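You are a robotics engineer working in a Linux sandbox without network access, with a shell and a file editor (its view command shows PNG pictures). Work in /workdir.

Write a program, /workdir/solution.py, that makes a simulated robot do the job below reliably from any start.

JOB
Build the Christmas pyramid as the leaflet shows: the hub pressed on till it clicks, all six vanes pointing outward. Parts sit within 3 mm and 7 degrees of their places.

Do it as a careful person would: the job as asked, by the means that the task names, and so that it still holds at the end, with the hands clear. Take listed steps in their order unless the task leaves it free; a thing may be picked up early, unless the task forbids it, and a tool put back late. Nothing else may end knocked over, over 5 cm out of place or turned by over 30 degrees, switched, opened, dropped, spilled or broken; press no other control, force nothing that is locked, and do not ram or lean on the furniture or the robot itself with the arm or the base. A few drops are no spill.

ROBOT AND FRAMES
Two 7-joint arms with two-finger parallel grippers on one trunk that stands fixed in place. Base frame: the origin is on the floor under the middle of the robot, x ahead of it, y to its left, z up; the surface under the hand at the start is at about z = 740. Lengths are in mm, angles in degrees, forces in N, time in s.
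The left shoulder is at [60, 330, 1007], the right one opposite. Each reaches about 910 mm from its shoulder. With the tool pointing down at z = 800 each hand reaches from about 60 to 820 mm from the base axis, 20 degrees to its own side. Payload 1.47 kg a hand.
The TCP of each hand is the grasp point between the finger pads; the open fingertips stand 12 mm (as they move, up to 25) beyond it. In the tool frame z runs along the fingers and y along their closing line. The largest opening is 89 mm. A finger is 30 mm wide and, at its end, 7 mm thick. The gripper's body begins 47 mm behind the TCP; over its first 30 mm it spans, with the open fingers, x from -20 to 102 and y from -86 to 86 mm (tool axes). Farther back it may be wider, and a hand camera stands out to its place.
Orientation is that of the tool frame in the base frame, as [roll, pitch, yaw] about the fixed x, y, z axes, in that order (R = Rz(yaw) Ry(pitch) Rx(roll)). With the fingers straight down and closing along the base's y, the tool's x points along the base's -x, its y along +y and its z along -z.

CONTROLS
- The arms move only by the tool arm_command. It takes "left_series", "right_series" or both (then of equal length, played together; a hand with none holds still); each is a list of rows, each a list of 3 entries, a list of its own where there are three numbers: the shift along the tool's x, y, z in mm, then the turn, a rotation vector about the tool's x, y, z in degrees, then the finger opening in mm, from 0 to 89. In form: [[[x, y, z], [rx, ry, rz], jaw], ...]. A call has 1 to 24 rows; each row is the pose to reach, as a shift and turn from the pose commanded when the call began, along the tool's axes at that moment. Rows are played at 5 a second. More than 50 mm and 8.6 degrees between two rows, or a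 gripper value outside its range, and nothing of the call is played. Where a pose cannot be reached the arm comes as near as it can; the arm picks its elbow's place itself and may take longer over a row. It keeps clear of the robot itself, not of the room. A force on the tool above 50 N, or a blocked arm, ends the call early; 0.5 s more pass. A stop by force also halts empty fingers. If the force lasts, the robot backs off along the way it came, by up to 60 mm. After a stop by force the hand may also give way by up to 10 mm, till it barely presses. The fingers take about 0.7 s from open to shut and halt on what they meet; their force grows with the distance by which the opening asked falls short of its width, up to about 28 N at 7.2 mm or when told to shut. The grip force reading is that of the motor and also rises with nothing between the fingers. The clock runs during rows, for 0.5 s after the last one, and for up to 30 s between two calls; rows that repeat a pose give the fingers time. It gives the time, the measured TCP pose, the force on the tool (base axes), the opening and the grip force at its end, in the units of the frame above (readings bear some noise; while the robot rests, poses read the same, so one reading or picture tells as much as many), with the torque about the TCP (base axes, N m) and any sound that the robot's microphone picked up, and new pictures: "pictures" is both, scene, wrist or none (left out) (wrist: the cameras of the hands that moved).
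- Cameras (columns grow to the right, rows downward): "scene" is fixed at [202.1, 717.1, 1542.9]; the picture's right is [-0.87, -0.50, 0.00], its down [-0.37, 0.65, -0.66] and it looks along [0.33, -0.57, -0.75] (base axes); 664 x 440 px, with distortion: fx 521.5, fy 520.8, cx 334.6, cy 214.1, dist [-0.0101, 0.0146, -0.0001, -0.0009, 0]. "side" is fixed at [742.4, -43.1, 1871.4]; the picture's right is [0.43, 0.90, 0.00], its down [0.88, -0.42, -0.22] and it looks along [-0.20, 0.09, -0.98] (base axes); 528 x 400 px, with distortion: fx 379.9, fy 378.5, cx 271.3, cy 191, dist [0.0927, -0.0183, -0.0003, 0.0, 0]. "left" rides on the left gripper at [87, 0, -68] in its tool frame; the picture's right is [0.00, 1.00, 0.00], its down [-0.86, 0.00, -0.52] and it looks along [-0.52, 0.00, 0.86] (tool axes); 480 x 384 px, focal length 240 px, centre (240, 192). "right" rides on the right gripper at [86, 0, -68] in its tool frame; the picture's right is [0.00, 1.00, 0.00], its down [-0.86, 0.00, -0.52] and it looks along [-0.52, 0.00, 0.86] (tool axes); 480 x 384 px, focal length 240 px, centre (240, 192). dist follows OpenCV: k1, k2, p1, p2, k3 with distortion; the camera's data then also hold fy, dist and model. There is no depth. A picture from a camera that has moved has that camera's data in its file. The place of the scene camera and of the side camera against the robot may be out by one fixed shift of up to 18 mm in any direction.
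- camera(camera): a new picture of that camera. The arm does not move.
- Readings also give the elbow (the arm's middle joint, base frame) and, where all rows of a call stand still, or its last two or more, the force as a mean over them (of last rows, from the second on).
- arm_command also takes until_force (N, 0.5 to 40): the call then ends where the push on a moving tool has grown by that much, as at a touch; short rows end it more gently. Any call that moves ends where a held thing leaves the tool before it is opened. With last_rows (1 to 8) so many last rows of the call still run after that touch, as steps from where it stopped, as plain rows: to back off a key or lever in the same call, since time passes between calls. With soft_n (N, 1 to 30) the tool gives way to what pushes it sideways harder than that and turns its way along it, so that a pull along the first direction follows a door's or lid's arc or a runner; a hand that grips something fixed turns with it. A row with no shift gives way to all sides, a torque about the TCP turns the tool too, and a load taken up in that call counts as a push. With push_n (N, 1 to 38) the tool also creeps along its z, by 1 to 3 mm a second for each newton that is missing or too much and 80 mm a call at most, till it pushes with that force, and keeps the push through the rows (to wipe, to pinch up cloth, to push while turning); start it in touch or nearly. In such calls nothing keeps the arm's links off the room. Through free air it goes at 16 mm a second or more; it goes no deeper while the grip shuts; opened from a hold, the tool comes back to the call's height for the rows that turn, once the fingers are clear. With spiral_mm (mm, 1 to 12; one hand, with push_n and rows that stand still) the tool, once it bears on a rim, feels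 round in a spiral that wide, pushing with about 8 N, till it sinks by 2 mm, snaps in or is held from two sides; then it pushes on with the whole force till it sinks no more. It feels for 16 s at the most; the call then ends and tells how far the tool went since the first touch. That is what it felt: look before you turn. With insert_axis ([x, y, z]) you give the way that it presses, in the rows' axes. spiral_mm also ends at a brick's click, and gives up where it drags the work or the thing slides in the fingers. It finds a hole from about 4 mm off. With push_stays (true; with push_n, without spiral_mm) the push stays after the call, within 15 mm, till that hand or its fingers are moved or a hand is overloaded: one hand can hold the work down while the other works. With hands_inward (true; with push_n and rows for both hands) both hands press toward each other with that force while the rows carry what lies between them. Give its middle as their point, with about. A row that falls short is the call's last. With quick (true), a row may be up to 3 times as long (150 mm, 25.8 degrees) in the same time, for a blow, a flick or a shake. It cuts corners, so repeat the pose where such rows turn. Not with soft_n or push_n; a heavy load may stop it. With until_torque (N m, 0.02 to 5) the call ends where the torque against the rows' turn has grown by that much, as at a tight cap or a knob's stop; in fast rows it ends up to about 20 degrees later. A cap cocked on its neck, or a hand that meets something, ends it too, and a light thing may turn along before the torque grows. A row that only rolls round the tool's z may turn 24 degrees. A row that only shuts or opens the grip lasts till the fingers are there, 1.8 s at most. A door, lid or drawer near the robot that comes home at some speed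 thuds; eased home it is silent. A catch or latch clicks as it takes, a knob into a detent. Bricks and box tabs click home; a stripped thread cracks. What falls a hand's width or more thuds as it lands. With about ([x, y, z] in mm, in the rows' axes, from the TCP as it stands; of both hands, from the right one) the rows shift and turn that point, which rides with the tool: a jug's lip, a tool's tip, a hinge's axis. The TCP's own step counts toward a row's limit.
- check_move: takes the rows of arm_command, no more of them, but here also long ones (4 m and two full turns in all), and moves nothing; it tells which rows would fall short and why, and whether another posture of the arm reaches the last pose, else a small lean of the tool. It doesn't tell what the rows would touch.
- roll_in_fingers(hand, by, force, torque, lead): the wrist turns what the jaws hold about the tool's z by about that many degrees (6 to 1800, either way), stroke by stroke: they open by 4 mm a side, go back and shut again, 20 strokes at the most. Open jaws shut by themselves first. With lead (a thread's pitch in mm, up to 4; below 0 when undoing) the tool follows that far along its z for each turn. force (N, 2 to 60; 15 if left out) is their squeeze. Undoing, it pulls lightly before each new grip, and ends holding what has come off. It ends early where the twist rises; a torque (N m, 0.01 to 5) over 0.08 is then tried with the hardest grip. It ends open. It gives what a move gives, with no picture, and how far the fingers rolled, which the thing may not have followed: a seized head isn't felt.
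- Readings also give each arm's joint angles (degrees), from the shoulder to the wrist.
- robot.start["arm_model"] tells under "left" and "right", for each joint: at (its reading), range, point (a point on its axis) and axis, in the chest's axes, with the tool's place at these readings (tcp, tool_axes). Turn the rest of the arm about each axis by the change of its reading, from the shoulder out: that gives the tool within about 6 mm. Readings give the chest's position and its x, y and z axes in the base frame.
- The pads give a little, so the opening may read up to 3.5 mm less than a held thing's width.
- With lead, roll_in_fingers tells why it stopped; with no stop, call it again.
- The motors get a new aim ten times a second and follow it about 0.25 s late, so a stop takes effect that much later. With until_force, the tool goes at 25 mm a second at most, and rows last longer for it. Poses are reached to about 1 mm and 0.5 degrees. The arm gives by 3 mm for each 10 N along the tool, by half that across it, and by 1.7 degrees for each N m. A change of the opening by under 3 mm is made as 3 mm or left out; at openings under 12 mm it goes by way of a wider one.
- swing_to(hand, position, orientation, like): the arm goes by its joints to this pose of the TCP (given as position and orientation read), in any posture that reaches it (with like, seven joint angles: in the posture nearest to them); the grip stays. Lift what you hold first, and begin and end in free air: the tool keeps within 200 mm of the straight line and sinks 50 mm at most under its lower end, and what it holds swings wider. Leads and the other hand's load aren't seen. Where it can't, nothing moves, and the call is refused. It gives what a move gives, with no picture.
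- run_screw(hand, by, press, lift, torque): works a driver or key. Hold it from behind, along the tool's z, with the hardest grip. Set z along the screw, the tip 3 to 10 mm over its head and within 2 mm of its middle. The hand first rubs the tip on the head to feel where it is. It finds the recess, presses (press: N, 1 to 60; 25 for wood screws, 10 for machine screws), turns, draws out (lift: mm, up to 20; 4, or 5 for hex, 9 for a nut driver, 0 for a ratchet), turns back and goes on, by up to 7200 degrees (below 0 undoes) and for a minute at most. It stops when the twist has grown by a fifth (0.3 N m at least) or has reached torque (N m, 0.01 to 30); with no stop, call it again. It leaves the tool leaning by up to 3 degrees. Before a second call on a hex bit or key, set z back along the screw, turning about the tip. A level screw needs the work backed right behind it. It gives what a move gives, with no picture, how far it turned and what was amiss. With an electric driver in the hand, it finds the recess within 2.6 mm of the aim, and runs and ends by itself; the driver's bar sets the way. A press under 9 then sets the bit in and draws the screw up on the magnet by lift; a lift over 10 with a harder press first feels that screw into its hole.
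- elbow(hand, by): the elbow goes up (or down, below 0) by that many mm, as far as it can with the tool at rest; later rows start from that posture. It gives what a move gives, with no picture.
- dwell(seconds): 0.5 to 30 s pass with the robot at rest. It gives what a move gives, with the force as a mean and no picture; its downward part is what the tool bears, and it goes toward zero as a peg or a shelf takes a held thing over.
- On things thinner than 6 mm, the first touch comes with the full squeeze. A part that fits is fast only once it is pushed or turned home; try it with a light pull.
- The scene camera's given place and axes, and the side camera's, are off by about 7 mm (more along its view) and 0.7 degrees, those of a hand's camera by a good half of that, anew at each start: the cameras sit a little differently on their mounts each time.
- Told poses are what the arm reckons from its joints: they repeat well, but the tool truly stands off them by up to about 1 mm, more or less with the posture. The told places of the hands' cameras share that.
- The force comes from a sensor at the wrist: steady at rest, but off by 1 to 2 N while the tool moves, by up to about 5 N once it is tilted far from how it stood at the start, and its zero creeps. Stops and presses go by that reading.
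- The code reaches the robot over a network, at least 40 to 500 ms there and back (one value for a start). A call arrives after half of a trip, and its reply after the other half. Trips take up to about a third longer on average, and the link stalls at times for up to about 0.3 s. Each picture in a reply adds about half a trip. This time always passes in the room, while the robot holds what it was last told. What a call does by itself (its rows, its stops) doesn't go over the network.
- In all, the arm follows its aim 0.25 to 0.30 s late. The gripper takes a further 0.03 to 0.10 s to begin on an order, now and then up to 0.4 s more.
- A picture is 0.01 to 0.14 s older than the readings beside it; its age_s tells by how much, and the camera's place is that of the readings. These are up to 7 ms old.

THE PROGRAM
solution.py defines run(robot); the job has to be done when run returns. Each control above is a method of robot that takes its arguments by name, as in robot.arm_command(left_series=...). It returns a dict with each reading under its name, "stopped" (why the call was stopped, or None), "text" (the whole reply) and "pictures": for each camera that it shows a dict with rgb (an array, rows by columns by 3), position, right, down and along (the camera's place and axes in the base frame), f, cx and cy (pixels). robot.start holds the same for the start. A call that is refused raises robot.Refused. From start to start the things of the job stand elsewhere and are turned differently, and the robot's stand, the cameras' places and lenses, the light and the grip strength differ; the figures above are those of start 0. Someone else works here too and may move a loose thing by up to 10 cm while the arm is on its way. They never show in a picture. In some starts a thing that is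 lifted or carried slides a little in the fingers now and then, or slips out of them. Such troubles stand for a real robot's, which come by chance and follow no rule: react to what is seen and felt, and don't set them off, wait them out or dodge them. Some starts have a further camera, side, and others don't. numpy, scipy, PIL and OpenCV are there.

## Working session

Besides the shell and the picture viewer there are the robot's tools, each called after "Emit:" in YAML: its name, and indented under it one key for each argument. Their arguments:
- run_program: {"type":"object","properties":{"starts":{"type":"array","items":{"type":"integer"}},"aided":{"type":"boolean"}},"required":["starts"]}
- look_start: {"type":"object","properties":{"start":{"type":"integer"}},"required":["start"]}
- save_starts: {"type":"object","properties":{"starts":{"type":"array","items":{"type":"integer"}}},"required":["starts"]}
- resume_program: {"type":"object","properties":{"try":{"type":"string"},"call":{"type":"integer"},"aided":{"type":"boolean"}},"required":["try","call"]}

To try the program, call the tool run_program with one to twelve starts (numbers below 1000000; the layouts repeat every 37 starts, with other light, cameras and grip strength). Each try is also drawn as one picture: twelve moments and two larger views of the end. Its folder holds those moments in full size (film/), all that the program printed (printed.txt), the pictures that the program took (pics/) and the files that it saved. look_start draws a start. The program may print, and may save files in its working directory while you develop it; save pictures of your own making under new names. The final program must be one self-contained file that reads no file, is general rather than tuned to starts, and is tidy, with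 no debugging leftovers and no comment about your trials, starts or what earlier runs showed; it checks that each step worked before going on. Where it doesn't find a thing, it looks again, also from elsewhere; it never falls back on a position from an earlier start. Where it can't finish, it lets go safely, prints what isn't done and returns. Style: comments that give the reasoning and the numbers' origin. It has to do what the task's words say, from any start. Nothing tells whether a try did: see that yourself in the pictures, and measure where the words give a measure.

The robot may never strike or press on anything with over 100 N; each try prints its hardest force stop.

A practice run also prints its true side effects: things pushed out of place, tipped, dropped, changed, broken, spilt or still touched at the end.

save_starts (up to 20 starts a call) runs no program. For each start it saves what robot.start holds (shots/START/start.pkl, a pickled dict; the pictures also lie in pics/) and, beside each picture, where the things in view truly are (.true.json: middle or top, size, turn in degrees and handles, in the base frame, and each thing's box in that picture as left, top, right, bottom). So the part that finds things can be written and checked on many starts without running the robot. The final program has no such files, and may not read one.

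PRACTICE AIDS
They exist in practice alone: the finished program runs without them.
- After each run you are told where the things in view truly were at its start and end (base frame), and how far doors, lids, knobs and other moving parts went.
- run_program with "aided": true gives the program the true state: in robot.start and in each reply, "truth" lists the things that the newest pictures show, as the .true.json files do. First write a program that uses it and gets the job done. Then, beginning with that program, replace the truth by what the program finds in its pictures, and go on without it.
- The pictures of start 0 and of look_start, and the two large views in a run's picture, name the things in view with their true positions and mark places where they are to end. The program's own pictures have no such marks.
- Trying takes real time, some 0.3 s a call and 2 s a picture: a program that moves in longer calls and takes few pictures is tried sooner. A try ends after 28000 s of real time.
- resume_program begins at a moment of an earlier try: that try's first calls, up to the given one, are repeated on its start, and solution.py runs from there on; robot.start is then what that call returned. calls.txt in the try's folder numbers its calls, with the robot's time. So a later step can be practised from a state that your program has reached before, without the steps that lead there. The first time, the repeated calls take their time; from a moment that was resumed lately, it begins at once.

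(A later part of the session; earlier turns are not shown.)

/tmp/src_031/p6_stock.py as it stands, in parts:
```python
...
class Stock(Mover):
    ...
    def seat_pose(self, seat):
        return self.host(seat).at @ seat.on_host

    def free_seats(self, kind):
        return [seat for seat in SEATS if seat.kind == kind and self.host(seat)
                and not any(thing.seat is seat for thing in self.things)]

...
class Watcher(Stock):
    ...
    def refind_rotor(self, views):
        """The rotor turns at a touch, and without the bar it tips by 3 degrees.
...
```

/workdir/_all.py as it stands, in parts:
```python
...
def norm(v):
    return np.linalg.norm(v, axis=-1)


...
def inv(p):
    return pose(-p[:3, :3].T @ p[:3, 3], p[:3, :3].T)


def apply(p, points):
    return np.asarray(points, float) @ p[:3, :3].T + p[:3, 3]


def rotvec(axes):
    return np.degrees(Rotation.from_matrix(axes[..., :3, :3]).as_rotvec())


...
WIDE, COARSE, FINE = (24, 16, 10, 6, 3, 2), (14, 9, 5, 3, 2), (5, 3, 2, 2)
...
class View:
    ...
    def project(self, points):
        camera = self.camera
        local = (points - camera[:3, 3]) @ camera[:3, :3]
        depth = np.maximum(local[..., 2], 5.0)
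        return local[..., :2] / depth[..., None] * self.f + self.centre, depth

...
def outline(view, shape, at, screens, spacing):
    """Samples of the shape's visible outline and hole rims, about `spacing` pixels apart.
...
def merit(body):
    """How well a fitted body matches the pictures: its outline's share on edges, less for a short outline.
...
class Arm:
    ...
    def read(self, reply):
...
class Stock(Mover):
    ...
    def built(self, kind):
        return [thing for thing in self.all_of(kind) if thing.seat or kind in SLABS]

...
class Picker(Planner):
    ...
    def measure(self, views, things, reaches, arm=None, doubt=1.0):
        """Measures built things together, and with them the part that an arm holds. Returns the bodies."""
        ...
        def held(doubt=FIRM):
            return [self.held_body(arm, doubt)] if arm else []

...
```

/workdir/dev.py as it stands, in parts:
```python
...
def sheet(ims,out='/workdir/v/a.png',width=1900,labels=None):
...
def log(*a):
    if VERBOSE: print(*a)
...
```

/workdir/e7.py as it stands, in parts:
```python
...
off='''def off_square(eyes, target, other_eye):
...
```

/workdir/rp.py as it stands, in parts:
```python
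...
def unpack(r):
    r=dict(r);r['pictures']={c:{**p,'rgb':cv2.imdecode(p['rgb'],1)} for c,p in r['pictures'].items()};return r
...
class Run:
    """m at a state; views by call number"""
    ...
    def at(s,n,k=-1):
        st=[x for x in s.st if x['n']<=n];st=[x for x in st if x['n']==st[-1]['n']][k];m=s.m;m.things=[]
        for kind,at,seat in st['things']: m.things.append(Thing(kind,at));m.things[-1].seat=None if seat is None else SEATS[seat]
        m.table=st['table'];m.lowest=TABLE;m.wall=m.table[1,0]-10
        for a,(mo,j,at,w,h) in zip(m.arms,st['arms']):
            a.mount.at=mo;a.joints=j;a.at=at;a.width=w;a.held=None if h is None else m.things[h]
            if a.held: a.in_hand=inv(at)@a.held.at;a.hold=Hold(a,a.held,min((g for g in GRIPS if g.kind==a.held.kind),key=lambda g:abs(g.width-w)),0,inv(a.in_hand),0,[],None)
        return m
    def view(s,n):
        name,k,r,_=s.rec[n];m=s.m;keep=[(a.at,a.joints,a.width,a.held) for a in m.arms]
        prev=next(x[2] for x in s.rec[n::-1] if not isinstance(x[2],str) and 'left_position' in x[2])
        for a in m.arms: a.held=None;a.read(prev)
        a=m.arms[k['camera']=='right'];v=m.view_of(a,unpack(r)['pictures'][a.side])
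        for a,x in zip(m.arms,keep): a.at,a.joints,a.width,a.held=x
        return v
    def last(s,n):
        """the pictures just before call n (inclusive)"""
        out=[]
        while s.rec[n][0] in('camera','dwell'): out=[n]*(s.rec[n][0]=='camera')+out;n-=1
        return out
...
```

View /workdir/v/a.png

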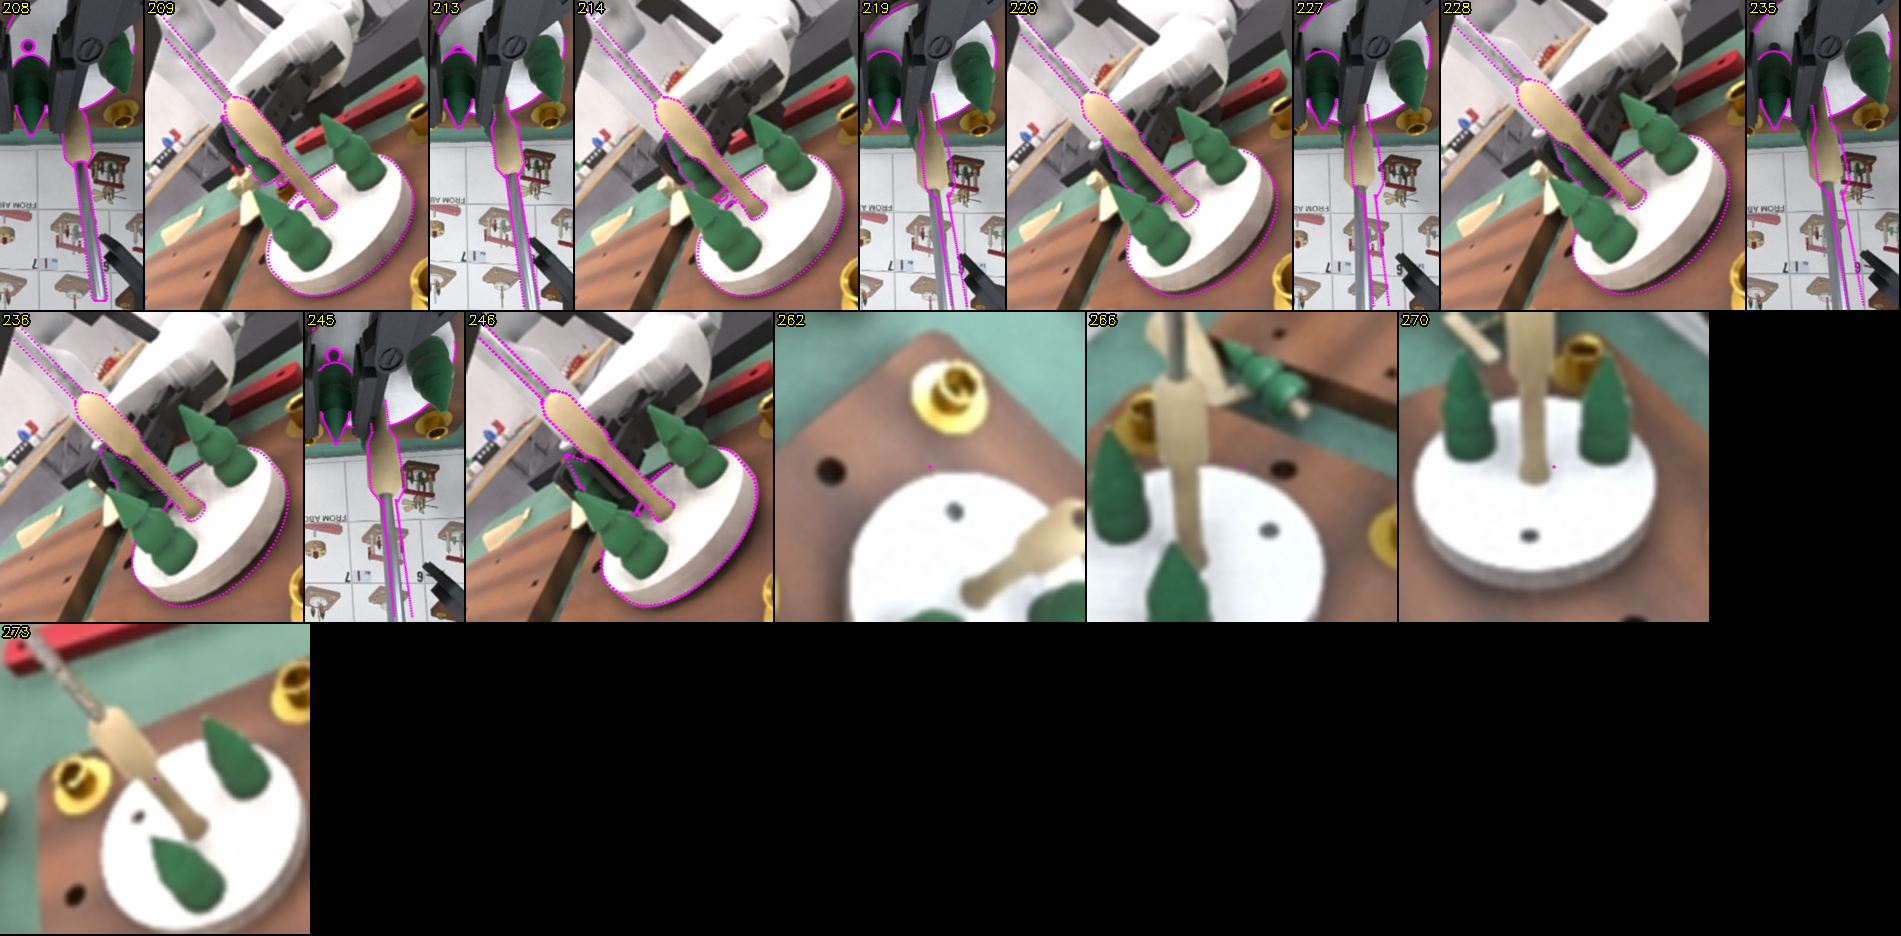

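```bash
cd /workdir && export OMP_NUM_THREADS=1 OPENBLAS_NUM_THREADS=1; cat > q39.py <<'E'
from rp import *
R=Run('031_start159');R.view(next(i for i in range(8,40) if R.rec[i][0]=='camera'))
ims=[];L=[]
for n in (194,209,214,220,246):
    m=R.at(n);a=next(a for a in m.arms if a.held);T=[a.held]+m.built('spindle')
    print(n,'spindle',np.round(T[1].at[:3,3],1),np.round(rotvec(T[1].at),1),'fir foot',np.round(a.held.at[:3,3],1),'axis',np.round(a.held.at[:3,2],3), 'in hand',np.round(a.in_hand[:3,3],1),np.round(a.in_hand[:3,2],3))
    for c in R.last(n):
        v=R.view(c);P=v.project(apply(a.held.at,np.array([[0,0,15.]])))[0][0];x,y=P.astype(int);h=48
        raw=cv2.resize(cv2.getRectSubPix(v.rgb if hasattr(v,'rgb') else unpack(R.rec[c][2])['pictures'][R.rec[c][1]['camera']]['rgb'],(2*h,2*h),(float(x),float(y))),None,fx=3.9,fy=3.9,interpolation=cv2.INTER_CUBIC)[...,::-1].copy()
        raw=(255*(raw/255.)**0.6).astype(np.uint8)
        for t in T:
            pts=outline(v,t.shape,t.at,[],3)[0]
            for p in v.project(apply(t.at,pts))[0]: cv2.circle(raw,tuple(((p-(x,y)+h)*3.9).astype(int)),1,(255,0,255) if t is a.held else (0,0,255),-1)
        ims.append(raw);L.append(c)
sheet(ims,labels=L)
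m=R.at(259);print(np.round(m.built('spindle')[0].at[:3,3],1),np.round(rotvec(m.built('spindle')[0].at),1))
E
python q39.py; grep -n "fir" src/p2_models.py src/p7_plan.py | cut -c1-190; awk '$1>=190 && $1<=246' runs/030_start159/log.txt | cut -c1-120 | head -30
```

```text
194 spindle [529.4  44.9 745.7] [ -0.7   3.2 116.1] fir foot [308.7 295.8 803.1] axis [-0.99  0.13 -0.07] in hand [-38.4  -0.2  17.1] [1.   0.01 0.  ]
209 spindle [529.4  44.3 746.1] [ -0.8   2.9 117.4] fir foot [511.1  20.8 803.9] axis [0.02 0.04 1.  ] in hand [-38.6  -0.1  17.2] [1. 0. 0.]
214 spindle [529.6  44.2 746. ] [ -0.8   2.9 117.4] fir foot [512.1  18.4 790.2] axis [0.01 0.04 1.  ] in hand [-38.6   0.   17.1] [1. 0. 0.]
220 spindle [530.5  45.1 746.5] [  0.4   3.7 117.2] fir foot [511.8  17.6 779.9] axis [0.02 0.05 1.  ] in hand [-38.3   0.2  16.6] [ 1.   -0.    0.01]
246 spindle [528.8  44.1 747.8] [  1.2  -2.  115.1] fir foot [519.9  15.8 779.7] axis [0.06 0.   1.  ] in hand [-37.    0.1  14.5] [ 1.   -0.    0.06]
[529.7  44.9 745.9] [  0.2   0.4 116.7]
src/p2_models.py:29:    'fir': Shape([(lathe((2.8, 0.2), (3.9, 1.5), (3.9, 9.8)), WOOD),
src/p7_plan.py:16:    The patch's points lie in the middle plane. Pads that cover `enough` of them hold firmly.
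src/p7_plan.py:44:         Grip('fir', Y, 20.6, along_axis(25, 33), 8),
src/p7_plan.py:45:         Grip('fir', Y, 22.8, along_axis(10, 18), 8, cost=0.5),
src/p7_plan.py:74:    """Tool poses in the part's frame that pinch it from one direction, and their costs, the best first."""
src/p7_plan.py:255:def first_possible(holds):
src/p7_plan.py:281:    """Searches parts, grasps and arms for the carry that is firmest and has the most room."""
src/p7_plan.py:333:        return (first_possible(hold for part in parts for hold in self.picks(part, obstacles))
src/p7_plan.py:334:                or first_possible(hold for part in parts for hold in self.slanted_picks(part, obstacles)))
src/p7_plan.py:354:            # The longer the search goes on after a first plan, the more a better one has to promise.
src/p7_plan.py:431:        """The far seats come first, so that the hands need not reach over what they have built."""
src/p7_plan.py:435:        """The best plan for the first seat that one of the picks can fill, or None."""
src/p7_plan.py:477:        return not all(first_possible(self.places(part, seat, self.arms)) for seat in self.open_seats(part.kind))
src/p7_plan.py:488:        hold = first_possible(hold for cup in cups for hold in self.picks(cup, over_base, [CUP]))
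src/p7_plan.py:507:        """Shifts that would leave a part with more room, the most promising first. They differ from search to search."""
src/p7_plan.py:557:        """Yields places on the table that have room round them and a margin to its edges, the handiest first."""
src/p7_plan.py:585:        kind, first = arm.held.kind, None
src/p7_plan.py:590:            first = first or hold
src/p7_plan.py:593:        return first or next((hold for hold, _ in self.lowerings(arm, hanging, margin + 50)), None)
195 confirm fir merit 0.79 moved 3.5
195 [0.85 0.35] [279.6 299. 749. ] tilt 94.6
199 confirm fir merit 0.77 moved 3.1
199 [0.86 0.29] [279.5 298.9 749.7] tilt 94.5
202 reach_in short 0.8 [-0.7 -0.2 0.3]
203 pinch width 20.8 of 20.6 [-0.4 -0.2 0. ]
207 held merit 0.77 [-0.2 0.1 -0.4 -0. 0.2 0.2] width 20.8
207 deliver 2.5 rw21l90t5(0.0,0.0)-rw21l90t88(0.0,2.5)
210 rotor spindle 0.83 634 [2.3 0.4]
210 host [0.85] [ 0.2 -0.1 0.2 -0. -0.1 -1.3] eye [124. 214. 196.]
217 peeks 1
221 work [0.9 0.83] slip [ 0.1 0.1 -0.8 -0. 0.5 0.2] h 32.5
221 line_up off [-0.3 -1. 14.5] [ 0.1 0. -0. ]
226 work [0.9 0.83] slip [-0. 0.1 -0.8 -0. 0.5 0.1] h 18.4
226 line_up off [-0.3 -0. 5.9] [-0.2 0.1 0. ]
229 ! r touch
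229 lower to -2.0 got 4.8 [ 0. -0.3 -0.2]
232 work [0.88 0.81] slip [-0.2 0.1 -0.6 -0. 0. 0.1] h 4.9
234 lower to -4.0 got -1.9 [-1.8 1.3 4. ]
237 work [0.5 0.73] slip [-0.1 0.1 -0.7 -0. 0.2 0.1] h -0.3
242 seated merit 0.88 [ 3.3 3.2 -0.1] [-0.1 0.2 -0. ]
```

View /workdir/v/a.png

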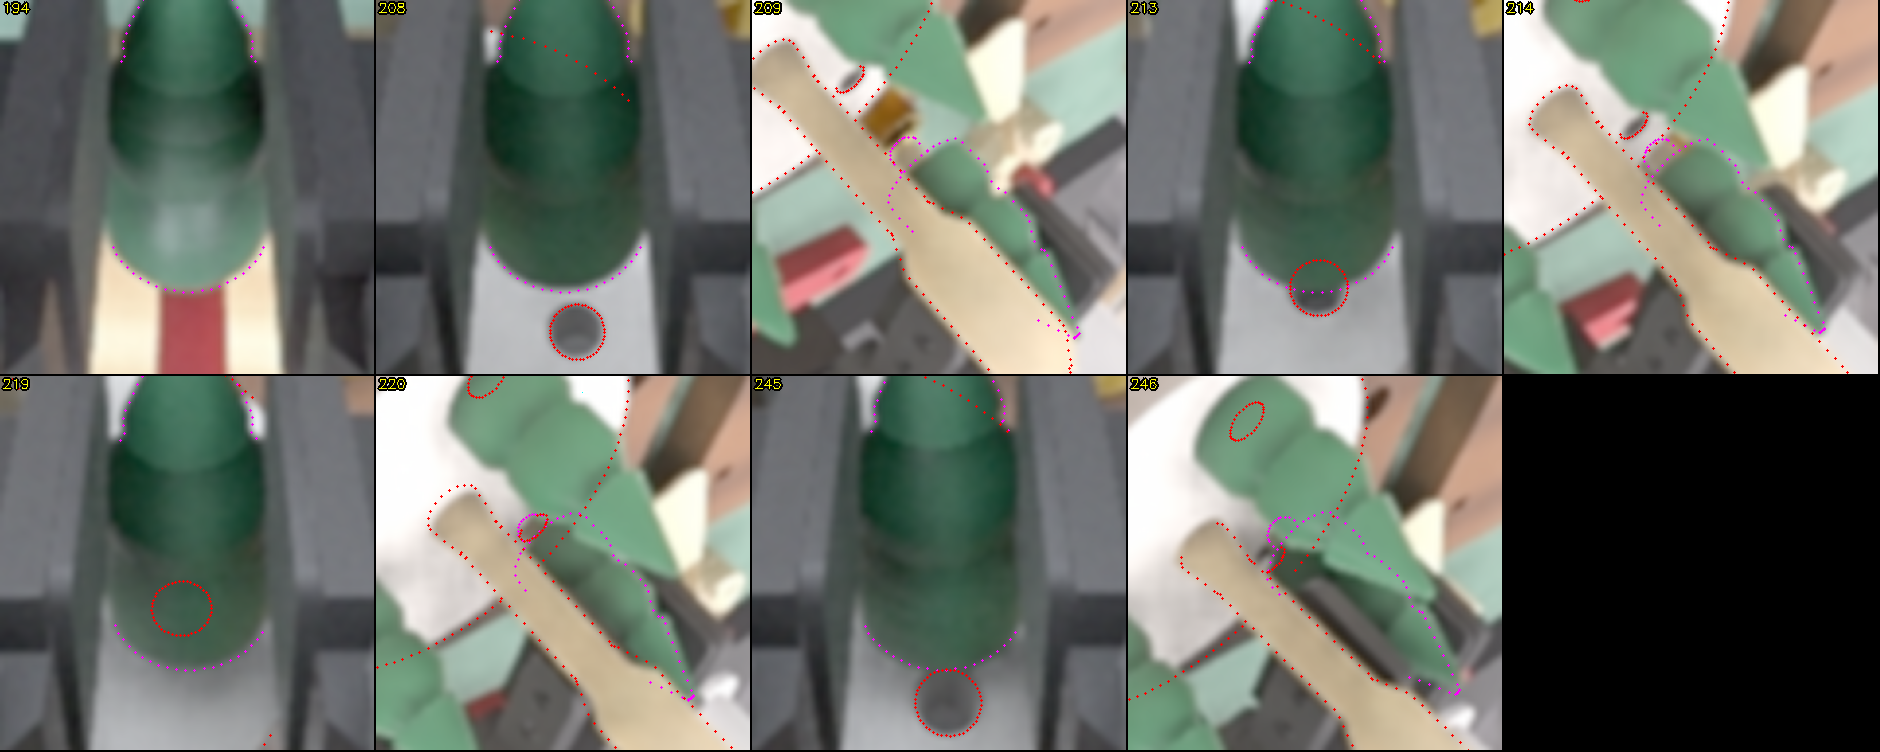

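```bash
cd /workdir && export OMP_NUM_THREADS=1 OPENBLAS_NUM_THREADS=1; sed -n '/    def refit/,/^    def [a-z_]*(self/p' src/p6_stock.py | sed -n '14,40p'; cat > q40.py <<'E'
from rp import *
import glob,re,time
for run in sorted(glob.glob('runs/02[3-9]*')+glob.glob('runs/03*')):
    L=open(run+'/log.txt').read().split('\n');kind=None;ev=[]
    for l in L:
        x=re.match(r'\d+ (\w+) t=',l)
        if x: kind=x[1]
        x=re.match(r'(\d+) work \[([\d.]+) ',l)
        if x and kind in('fir','vane') and float(x[2])<0.65: ev.append((int(x[1]),kind,l))
    if not ev: continue
    R=Run(run[5:]);R.view(next(i for i in range(8,40) if R.rec[i][0]=='camera'))
    for n,kind,l in ev:
        m=R.at(n);H=[a for a in m.arms if a.held]
        if not H: continue
        a=H[0];a.gripped=a.in_hand;vs=[R.view(c) for c in R.last(n)];host=m.built('spindle' if a.held.kind=='fir' else 'hub')
        if not host: continue
        seat=min(m.free_seats(a.held.kind),key=lambda s:norm(m.seat_pose(s)[:3,3]-a.held.at[:3,3]));off=lambda:np.round(apply(inv(m.seat_pose(seat)),a.held.at[:3,3]),1)
        o0=off();t=time.time();m.refind_rotor(vs);b=m.measure(vs,host,FINE,a,0.3)
        print(run[5:],n,kind,len(vs),l.split('slip')[0].split('work')[1],o0,'->',np.round([merit(x) for x in b],2),off(),'%.1fs'%(time.time()-t),flush=True)
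E
timeout 560 python q40.py
```

```text
                       for corners, colour in zip(part.pieces(), part.shape.colours)], top.shape.holes)
        best = fitted(top.at)
        if merit(best) < 0.72 and best.length > 150:
            tips = [turn(3.3 * heading(a), top.at[:3, 3]) @ upright(top.at, 0 * Z) for a in range(0, 360, 60)]
            best = max([best, *map(fitted, [] if top.square else tips)], key=worth)
            half = 180 if len(parts) > 1 else PERIOD[top.kind] // 2
            best = max([best, *(fitted(best.at @ turn(yaw * Z)) for yaw in range(-half, half, 12))], key=worth)
        log('  rotor %s %.2f' % (top.kind, merit(best)), '%.0f' % best.length, np.round(apart(top.at, best.at), 1))
        if merit(best) > 0.5 and best.length > 150:
            self.update(top, best.at)

    def find_slabs(self, views):
024_start114 190 fir 2  [0.6 0.66] unsure 1.51 0.16  [-0.3  2.  -1.5] -> [0.96 0.66] [-0.3  1.7 -1. ] 1.6s
024_start122 185 fir 2  [0.55 0.69] unsure 0.59 0.14  [-0.1  0.4 -1.4] -> [0.93 0.81] [0.1 0.2 0.5] 1.5s
025_start124 187 fir 2  [0.61 0.72] unsure 0.63 0.18  [ 0.3 -0.6 -0.8] -> [0.92 0.83] [-0.2  0.2  1.7] 4.2s
025_start129 177 fir 2  [0.51 0.72] unsure 0.60 0.16  [-0.8 -0.1 -1.9] -> [0.89 0.8 ] [0.1 0.2 0.5] 3.8s
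025_start129 224 fir 2  [0.4 0.79] unsure 0.42 0.54  [ 0.  -0.   5.5] -> [0.89 0.78] [ 0.7 -0.   8.7] 4.9s
025_start129 229 fir 2  [0.42 0.67] unsure 2.74 0.56  [-3.  -0.2 -2.7] -> [0.89 0.69] [-2.2  0.3  2.3] 4.7s
025_start149 258 fir 2  [0.44 0.66] unsure 0.61 0.49  [ 0.3 -1.  -2.6] -> [0.88 0.79] [-1.   0.4  0.9] 4.4s
028_start139 216 fir 2  [0.54 0.65]  [ 0.4 -0.9 -1.8] -> [0.94 0.74] [ 0.2 -0.3  0.4] 3.9s
028_start142 359 fir 2  [0.58 0.75]  [-1.6 -0.8 -0.3] -> [0.88 0.8 ] [-0.2 -0.2  1.7] 3.8s
030_start159 237 fir 2  [0.5 0.73]  [ 1.1  1.2 -0.3] -> [0.86 0.84] [ 0.2 -0.1  0.9] 3.8s
030_start159 995 vane 1  [0.55 0.86]  [ 0.3 -8.8 11.7] -> [0.86 0.86] [ 0.  -7.8 14. ] 1.6s
030_start162 178 fir 2  [0.47 0.58]  [-1.4 -0.2 -2.4] -> [0.84 0.72] [-0.  -0.3  0.8] 3.7s
030_start164 230 fir 2  [0.5 0.71]  [-0.9 -0.  -1.8] -> [0.9  0.83] [-0.1  0.1  0.6] 3.6s
031_start159 220 fir 2  [0.55 0.77]  [-0.2  2.2  6.5] -> [0.91 0.82] [-0.  -0.7  8.7] 4.0s
031_start159 228 fir 2  [0.58 0.75]  [ 4.  -0.9  6.5] -> [0.93 0.81] [ 1.7 -4.5  9.9] 4.0s
031_start159 236 fir 2  [0.55 0.76]  [-1.9 -2.   6.3] -> [0.89 0.79] [-3.7 -5.5 10. ] 3.8s
031_start159 241 fir 2  [0.53 0.76]  [-3.7 -3.8  6.7] -> [0.91 0.8 ] [-3.8 -5.8 10.1] 0.2s
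031_start159 246 fir 2  [0.58 0.69]  [-4.3 -9.   7.8] -> [0.91 0.76] [-3.4 -6.9 10.7] 0.2s
031_start172 239 fir 2  [0.53 0.78]  [ 2.4 -1.4  0.1] -> [0.9  0.78] [ 0.2 -0.2  0.9] 0.3s
031_start178 199 fir 2  [0.52 0.61]  [ 0.6 -0.8 -2. ] -> [0.94 0.62] [ 0.8 -0.6 -0.1] 3.9s
031_start180 175 fir 2  [0.49 0.73]  [-1.  -0.1 -1.8] -> [0.88 0.8 ] [ 0.  -0.1  0.6] 3.4s
```

```bash
cd /workdir && sed -n '/    def rescue/,/    def deliver/p' src/p8_skills.py; sed -n '/    def nudge/,/    def close_in/p' src/p8_skills.py; sed -n '/    def picks/,/    def places/p;/    def any_pick/,/^$/p' src/p7_plan.py | head -90; sed -n '500,556p' src/p7_plan.py
```

```text
    def rescue(self):
        """Takes or pushes away a part that the pyramid would hem in. Tells whether there was one."""
        for part in self.endangered():
            hold = self.any_pick([part])
            push = not hold and self.early_pushes < EARLY_PUSHES and self.push_plan(part)
            log('rescue', part.kind, hold and _sh(hold), bool(push), np.round(part.middle))
            if hold:
                self.grasp(hold)
            elif push:
                self.early_pushes += 1
                self.nudge(part, *push)
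            if hold or push:
                return True
        return False

    def fetch(self, kind):
        """Picks up a part. Where none can go straight to a seat, one is fetched to be put down elsewhere."""
        parts = self.loose(kind)
        if not parts[0].creeps and self.rescue():
            return
        picks = [hold for part in parts for hold in self.picks(part)]
        plan = self.plan(picks, kind)
        # No pose suits a part better than standing upright, so if that gives no plan, the seat is to blame.
        stuck = [] if plan else [hold for hold in picks if hold.part.tilt < 5 and hold.end]
        stand = (stuck or self.out_of_reach(parts[0])) and self.better_stand(parts[0], stuck)
        if stand:
            self.drag_base(*stand)
            return
        log(kind, 't=%.0f cpu %.0f' % (self.robot.t, _time.process_time()), *([show(plan), np.round(plan.pick.part.middle), 'tilt %.0f' % plan.pick.part.tilt] if plan else ['no plan']))
        hold = plan.pick if plan else self.any_pick(parts)
        if hold:
            self.grasp(hold)
            return
        part = parts[self.searches % len(parts)]
        push = self.push_plan(part)
        if push is None:
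            self.lose(part, 'cannot be gripped where it seems to lie')
        self.nudge(part, *push)

    def deliver(self, arm):
    def nudge(self, part, shift, arm, tool, ready, postures):
        """Pushes a part that cannot be gripped to where it has more room. It may roll, so it is sought again."""
        planned = part.at
        log('nudge', part.kind, arm.side, np.round(shift), 'tilt %.0f' % angle(tool[:3, 2], -Z), np.round(part.middle))
        self.preset(arm, 0)
        self.make_room(arm, postures)
        self.travel(arm, postures[1], ready)
        self.confirm(part, self.snap(arm))
        if differ(part.kind, part.at, planned) < 3 and not self.any_pick([part]):
            if self.reach_in(arm, tool, -tool[:3, 2]):
                arm.shift(shift, step=2.5, until_force=TOUCH + 1)
                log('  pushed', np.round((arm.at - tool)[:3, 3]), np.round(arm.force, 1))
                part.at = pose((arm.at - tool)[:3, 3]) @ part.at
                arm.shift(-3 * unit(shift), step=2)
                arm.shift(-BACK * tool[:3, 2], step=8)
            self.forget(part)

    def close_in(self, hold, thing):
    def picks(self, part, obstacles=None, grips=PICK_GRIPS, roll=np.eye(4)):
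        """All holds that may pick the part up."""
        at, obstacles, holds = part.at @ roll, (obstacles or self.obstacles(part)).around(part.middle), []
        for sunk in TABLE + np.array((0, BOARD_TOP, BASE_TOP)) - apply(part.at, part.shape.points)[:, 2].min():
            if 0 < sunk < 2.3 and part.tilt > 45:
                at = pose(sunk * Z) @ at  # it is measured as lower than what it lies on
        if not PERIOD[part.kind]:
            # A round part may be given any turn; with a level y, it can be pinched where it lies.
            at = frame(at[:3, 3], np.cross(at[:3, 2], Z if part.tilt > 3 else at[:3, 3] * (1, 1, 0)), at[:3, 2])
        for arm in self.arms:
            for (grip, lean, yaw), rough in self.directions(part, arm, at @ spins(part.kind), None, grips).items():
                roomiest = max(rough, key=lambda end: apply(end.tool, finger_corners(round(grip.opening)))[:, 2].min())
                grudge = self.grudge(arm, grip, lean)
                holds += [Hold(arm, part, grip, lean, turn(yaw * Z) @ grasp, weakness + grudge, rough, obstacles)
                          for grasp, weakness in unlike_grasps(grip, lean, roomiest.at @ turn(yaw * Z), obstacles)]
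        return holds

    def slanted_picks(self, part, obstacles=None):
        """The holds that take a lying vane by the upper edge of its blade."""
        holds = []
        for grip, degrees in itertools.product(EDGE_GRIPS if part.kind == 'vane' else (), range(-48, 49, 12)):
            edge = grip.patch.mean(0)
            if apply(part.at, edge)[2] > apply(part.at, (edge[0], 0, BLADE[2, 3]))[2]:
                roll = turn(degrees * X, edge)
                for hold in self.picks(part, obstacles, [grip], roll):
                    hold.roll, hold.weakness = roll, hold.weakness + abs(degrees) / 25
                    holds.append(hold)
        return holds

    def any_pick(self, parts, obstacles=None):
    def any_pick(self, parts, obstacles=None):
        """A hold that picks up one of the parts, wherever that is to go; or None."""
        """A hold that picks up one of the parts, wherever that is to go; or None."""
        return (first_possible(hold for part in parts for hold in self.picks(part, obstacles))
        return (first_possible(hold for part in parts for hold in self.picks(part, obstacles))
                or first_possible(hold for part in parts for hold in self.slanted_picks(part, obstacles)))
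                or first_possible(hold for part in parts for hold in self.slanted_picks(part, obstacles)))


    def places(self, part, seat, arms):
            enough = not self.out_of_reach(part) and (not picks or self.plan(picks, part.kind))
            self.update(base, stood)
            if enough:
                return hold, shifts[-1]
        return None

    def strokes(self, part):
        """Shifts that would leave a part with more room, the most promising first. They differ from search to search."""
        others, random, found = self.obstacles(part), np.random.default_rng(self.searches), []
        least = min(others.load_gap(part, pose(4 * Z) @ part.at), 2) - 1
        for far, way in itertools.product((35, 60, 100), range(0, 360, 15)):
            shift = far * heading(way)
            there, steps = part.middle + shift, np.linspace(4 * Z, 4 * Z + shift, 9)
            if (within(there, self.table + [[50], [-50]])
                    and all(others.load_gap(part, pose(step) @ part.at) > least for step in steps)):
                room = min(others.tree.query(there + 8 * Z)[0], 70)
                found.append((0.2 * far - room + 0.1 * norm(there[:2] - (450, 0)) + random.uniform(0, 10), shift))
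        return [shift for _, shift in sorted(found, key=lambda pair: pair[0])]

    def pusher(self, part, shift):
        """An arm, two tool poses (behind the part, and before that) and postures to push the part with shut fingers."""
        way, across, points = unit(shift), np.cross(Z, unit(shift)), apply(part.at, part.shape.skin)
        floor = max(points[:, 2].min(), TABLE)
        points = points[points[:, 2] < floor + 16]
        tail, tools = points[points @ way < (points @ way).min() + 3].mean(0), []
        pointings = [-Z, *(np.sin(lean) * heading(a) - np.cos(lean) * Z
                           for lean in np.radians((22, 45, 65)) for a in range(0, 360, 45))]
        for pointing, closing in itertools.product(pointings, (way, -way, across, -across)):
            tool = frame(0 * Z, closing, pointing)
            corners = apply(tool, finger_corners(0))
            tips = corners[corners[:, 2] < corners[:, 2].min() + 12]
            # The fingertips start 5 mm behind the part's tail, and 2.5 mm over what it lies on.
            place = ((tail @ way - (tips @ way).max() - 5) * way + (tail - tips.mean(0)) @ across * across
                     + (floor + 2.5 - tips[:, 2].min()) * Z)
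            tools += [pose(place + aside * across) @ tool for aside in (0, 6, -6)]
        others, everything, tools = self.obstacles(part).around(tail), self.obstacles().around(tail), np.array(tools)
        solved = [(cost + 2 * tool[2, 2], arm, tool, joints) for arm in self.arms
                  for tool, joints, cost in zip(tools, *arm.chain.solve(tools, arm.joints, 0.3)) if np.isfinite(cost)]
        for _, arm, tool, joints in sorted(solved, key=lambda entry: entry[0]):
            way_in = [tool @ pose(-back * Z) for back in (0, BACK, 8, 22)]
            onward = [pose(share * shift) @ tool for share in (0.2, 0.4, 0.6, 0.8, 1)] + [pose(shift) @ at for at in way_in[1:]]
            if (all(everything.hand_gap(at, 0) > LEAST_GAP for at in way_in)
                    and all(others.hand_gap(at, 0) > LEAST_GAP for at in onward)):
                postures = straight_postures(arm.chain, way_in[:2] + onward[4:6], joints)
                if postures is not None and others.ball_gaps(arm.chain.balls(postures)[:, :-6]).min() > 0:
                    return arm, *way_in[:2], postures
        return None

    def push_plan(self, part):
        """The best stroke that some arm can make, with that arm's poses; or None."""
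        for shift in self.strokes(part)[:25]:
            pusher = self.pusher(part, shift)
            if pusher:
                return shift, *pusher
        return None

    def free_spots(self, obstacles, margin):
```

```bash
cd /workdir && ls && wc -l src/*.py && cat ed.py && cat mk.sh && cat final.py
```

```text
__pycache__
_all.py
a.py
a2.py
cal.py
cal2.py
calib.pkl
calib2.pkl
calib3.pkl
data.py
dev.py
e1.py
e10.py
e11.py
e12.py
e13.py
e14.py
e15.py
e16.py
e17.py
e18.py
e19.py
e2.py
e20.py
e3.py
e4.py
e5.py
e6.py
e7.py
e8.py
e9.py
ed.py
fake.py
final.py
fing.py
fuzz.py
kin0.py
lg.sh
lib0.py
mk.sh
mont.py
od.py
ov.sh
pics
q1.py
q10.py
q11.py
q12.py
q13.py
q14.py
q15.py
q16.py
q17.py
q18.py
q19.py
q2.py
q20.py
q21.py
q22.py
q23.py
q24.py
q25.py
q26.py
q27.py
q28.py
q29.py
q3.py
q30.py
q31.py
q32.py
q33.py
q34.py
q35.py
q36.py
q37.py
q38.py
q39.py
q4.py
q40.py
q5.py
q6.py
q7.py
q8.py
q9.py
raw.py
rec.py
rect.py
redo.py
rp.py
runs
shots
smoke.py
solution.py
src
start0
sw.py
t1.py
t2.py
t3.py
t4.py
t5.py
t6.py
top.py
tr.py
tune.py
v
worlds
x_drag.py
x_drop.py
x_meet.py
x_orbit.py
x_survey.py
x_swing.py
    21 src/p0_head.py
   216 src/p1_geometry.py
   121 src/p2_models.py
   293 src/p3_vision.py
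   293 src/p3b_search.py
   227 src/p4_arm.py
   322 src/p5_motion.py
   443 src/p6_stock.py
   593 src/p7_plan.py
   775 src/p8_skills.py
  3304 total
def sub(f,*pairs):
    f='/workdir/src/'+f if '/' not in f else f
    s=open(f).read()
    for a,b in pairs:
        assert s.count(a)==1,(f,a,s.count(a))
        s=s.replace(a,b)
    open(f,'w').write(s)
def span(f,a,b,new):
    """replaces from the start of a to the start of b (or the end)"""
    f='/workdir/src/'+f;s=open(f).read();assert s.count(a)==1,(a,s.count(a));i=s.index(a);j=s.index(b,i+1) if b else len(s)
    open(f,'w').write(s[:i]+new+s[j:])
#!/bin/bash
# usage: mk.sh [extra.py ...]  -> solution.py with the recorder
cd /workdir; cat src/p*.py "$@" rec.py > solution.py; python -m py_compile solution.py
"""src -> the final file: drops the log statements, and evens out blank lines"""
import ast,glob,re,sys
text='\n\n'.join(open(f).read().strip('\n')+'\n' for f in sorted(glob.glob('/workdir/src/p*.py')))
lines=text.split('\n');drop=set()
def is_log(n): return isinstance(n,ast.Expr) and isinstance(n.value,ast.Call) and getattr(n.value.func,'id','')=='log'
for n in ast.walk(ast.parse(text)):
    if is_log(n) or (isinstance(n,ast.If) and not n.orelse and all(map(is_log,n.body))): drop|=set(range(n.lineno-1,n.end_lineno))
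text='\n'.join(l for k,l in enumerate(lines) if k not in drop)
tree=ast.parse(text)
assert not re.search(r'\blog\(|TRACE|\b_time\b|\b_sh\(|\bshow\(',text.replace('np.log(',''))
open(sys.argv[1] if len(sys.argv)>1 else '/workdir/v/final.py','w').write(text)
# unused names
names={}
for n in ast.walk(tree):
    k=n.id if isinstance(n,ast.Name) and isinstance(n.ctx,ast.Load) else n.attr if isinstance(n,ast.Attribute) and isinstance(n.ctx,ast.Load) else None
    if k: names[k]=names.get(k,0)+1
for n in ast.walk(tree):
    k=n.name if isinstance(n,(ast.FunctionDef,ast.ClassDef)) else n.attr if isinstance(n,ast.Attribute) and isinstance(n.ctx,ast.Store) else n.id if isinstance(n,ast.Name) and isinstance(n.ctx,ast.Store) else (n.asname or n.name) if isinstance(n,ast.alias) else None
    if k and k not in names and k not in('_','__init__','run'): print('never used:',k,n.lineno)
    if isinstance(n,ast.FunctionDef):
        used={m.id for m in ast.walk(n) if isinstance(m,ast.Name) and isinstance(m.ctx,ast.Load)}
        for k in {m.id for m in ast.walk(n) if isinstance(m,ast.Name) and isinstance(m.ctx,ast.Store)}|{a.arg for a in n.args.args}:
            if k not in used and k!='_': print('unused in',n.name,':',k)
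L=text.split('\n');print(len(L),'lines;',{w:sum(len(l)>w for l in L) for w in (120,125,130,140)})
```

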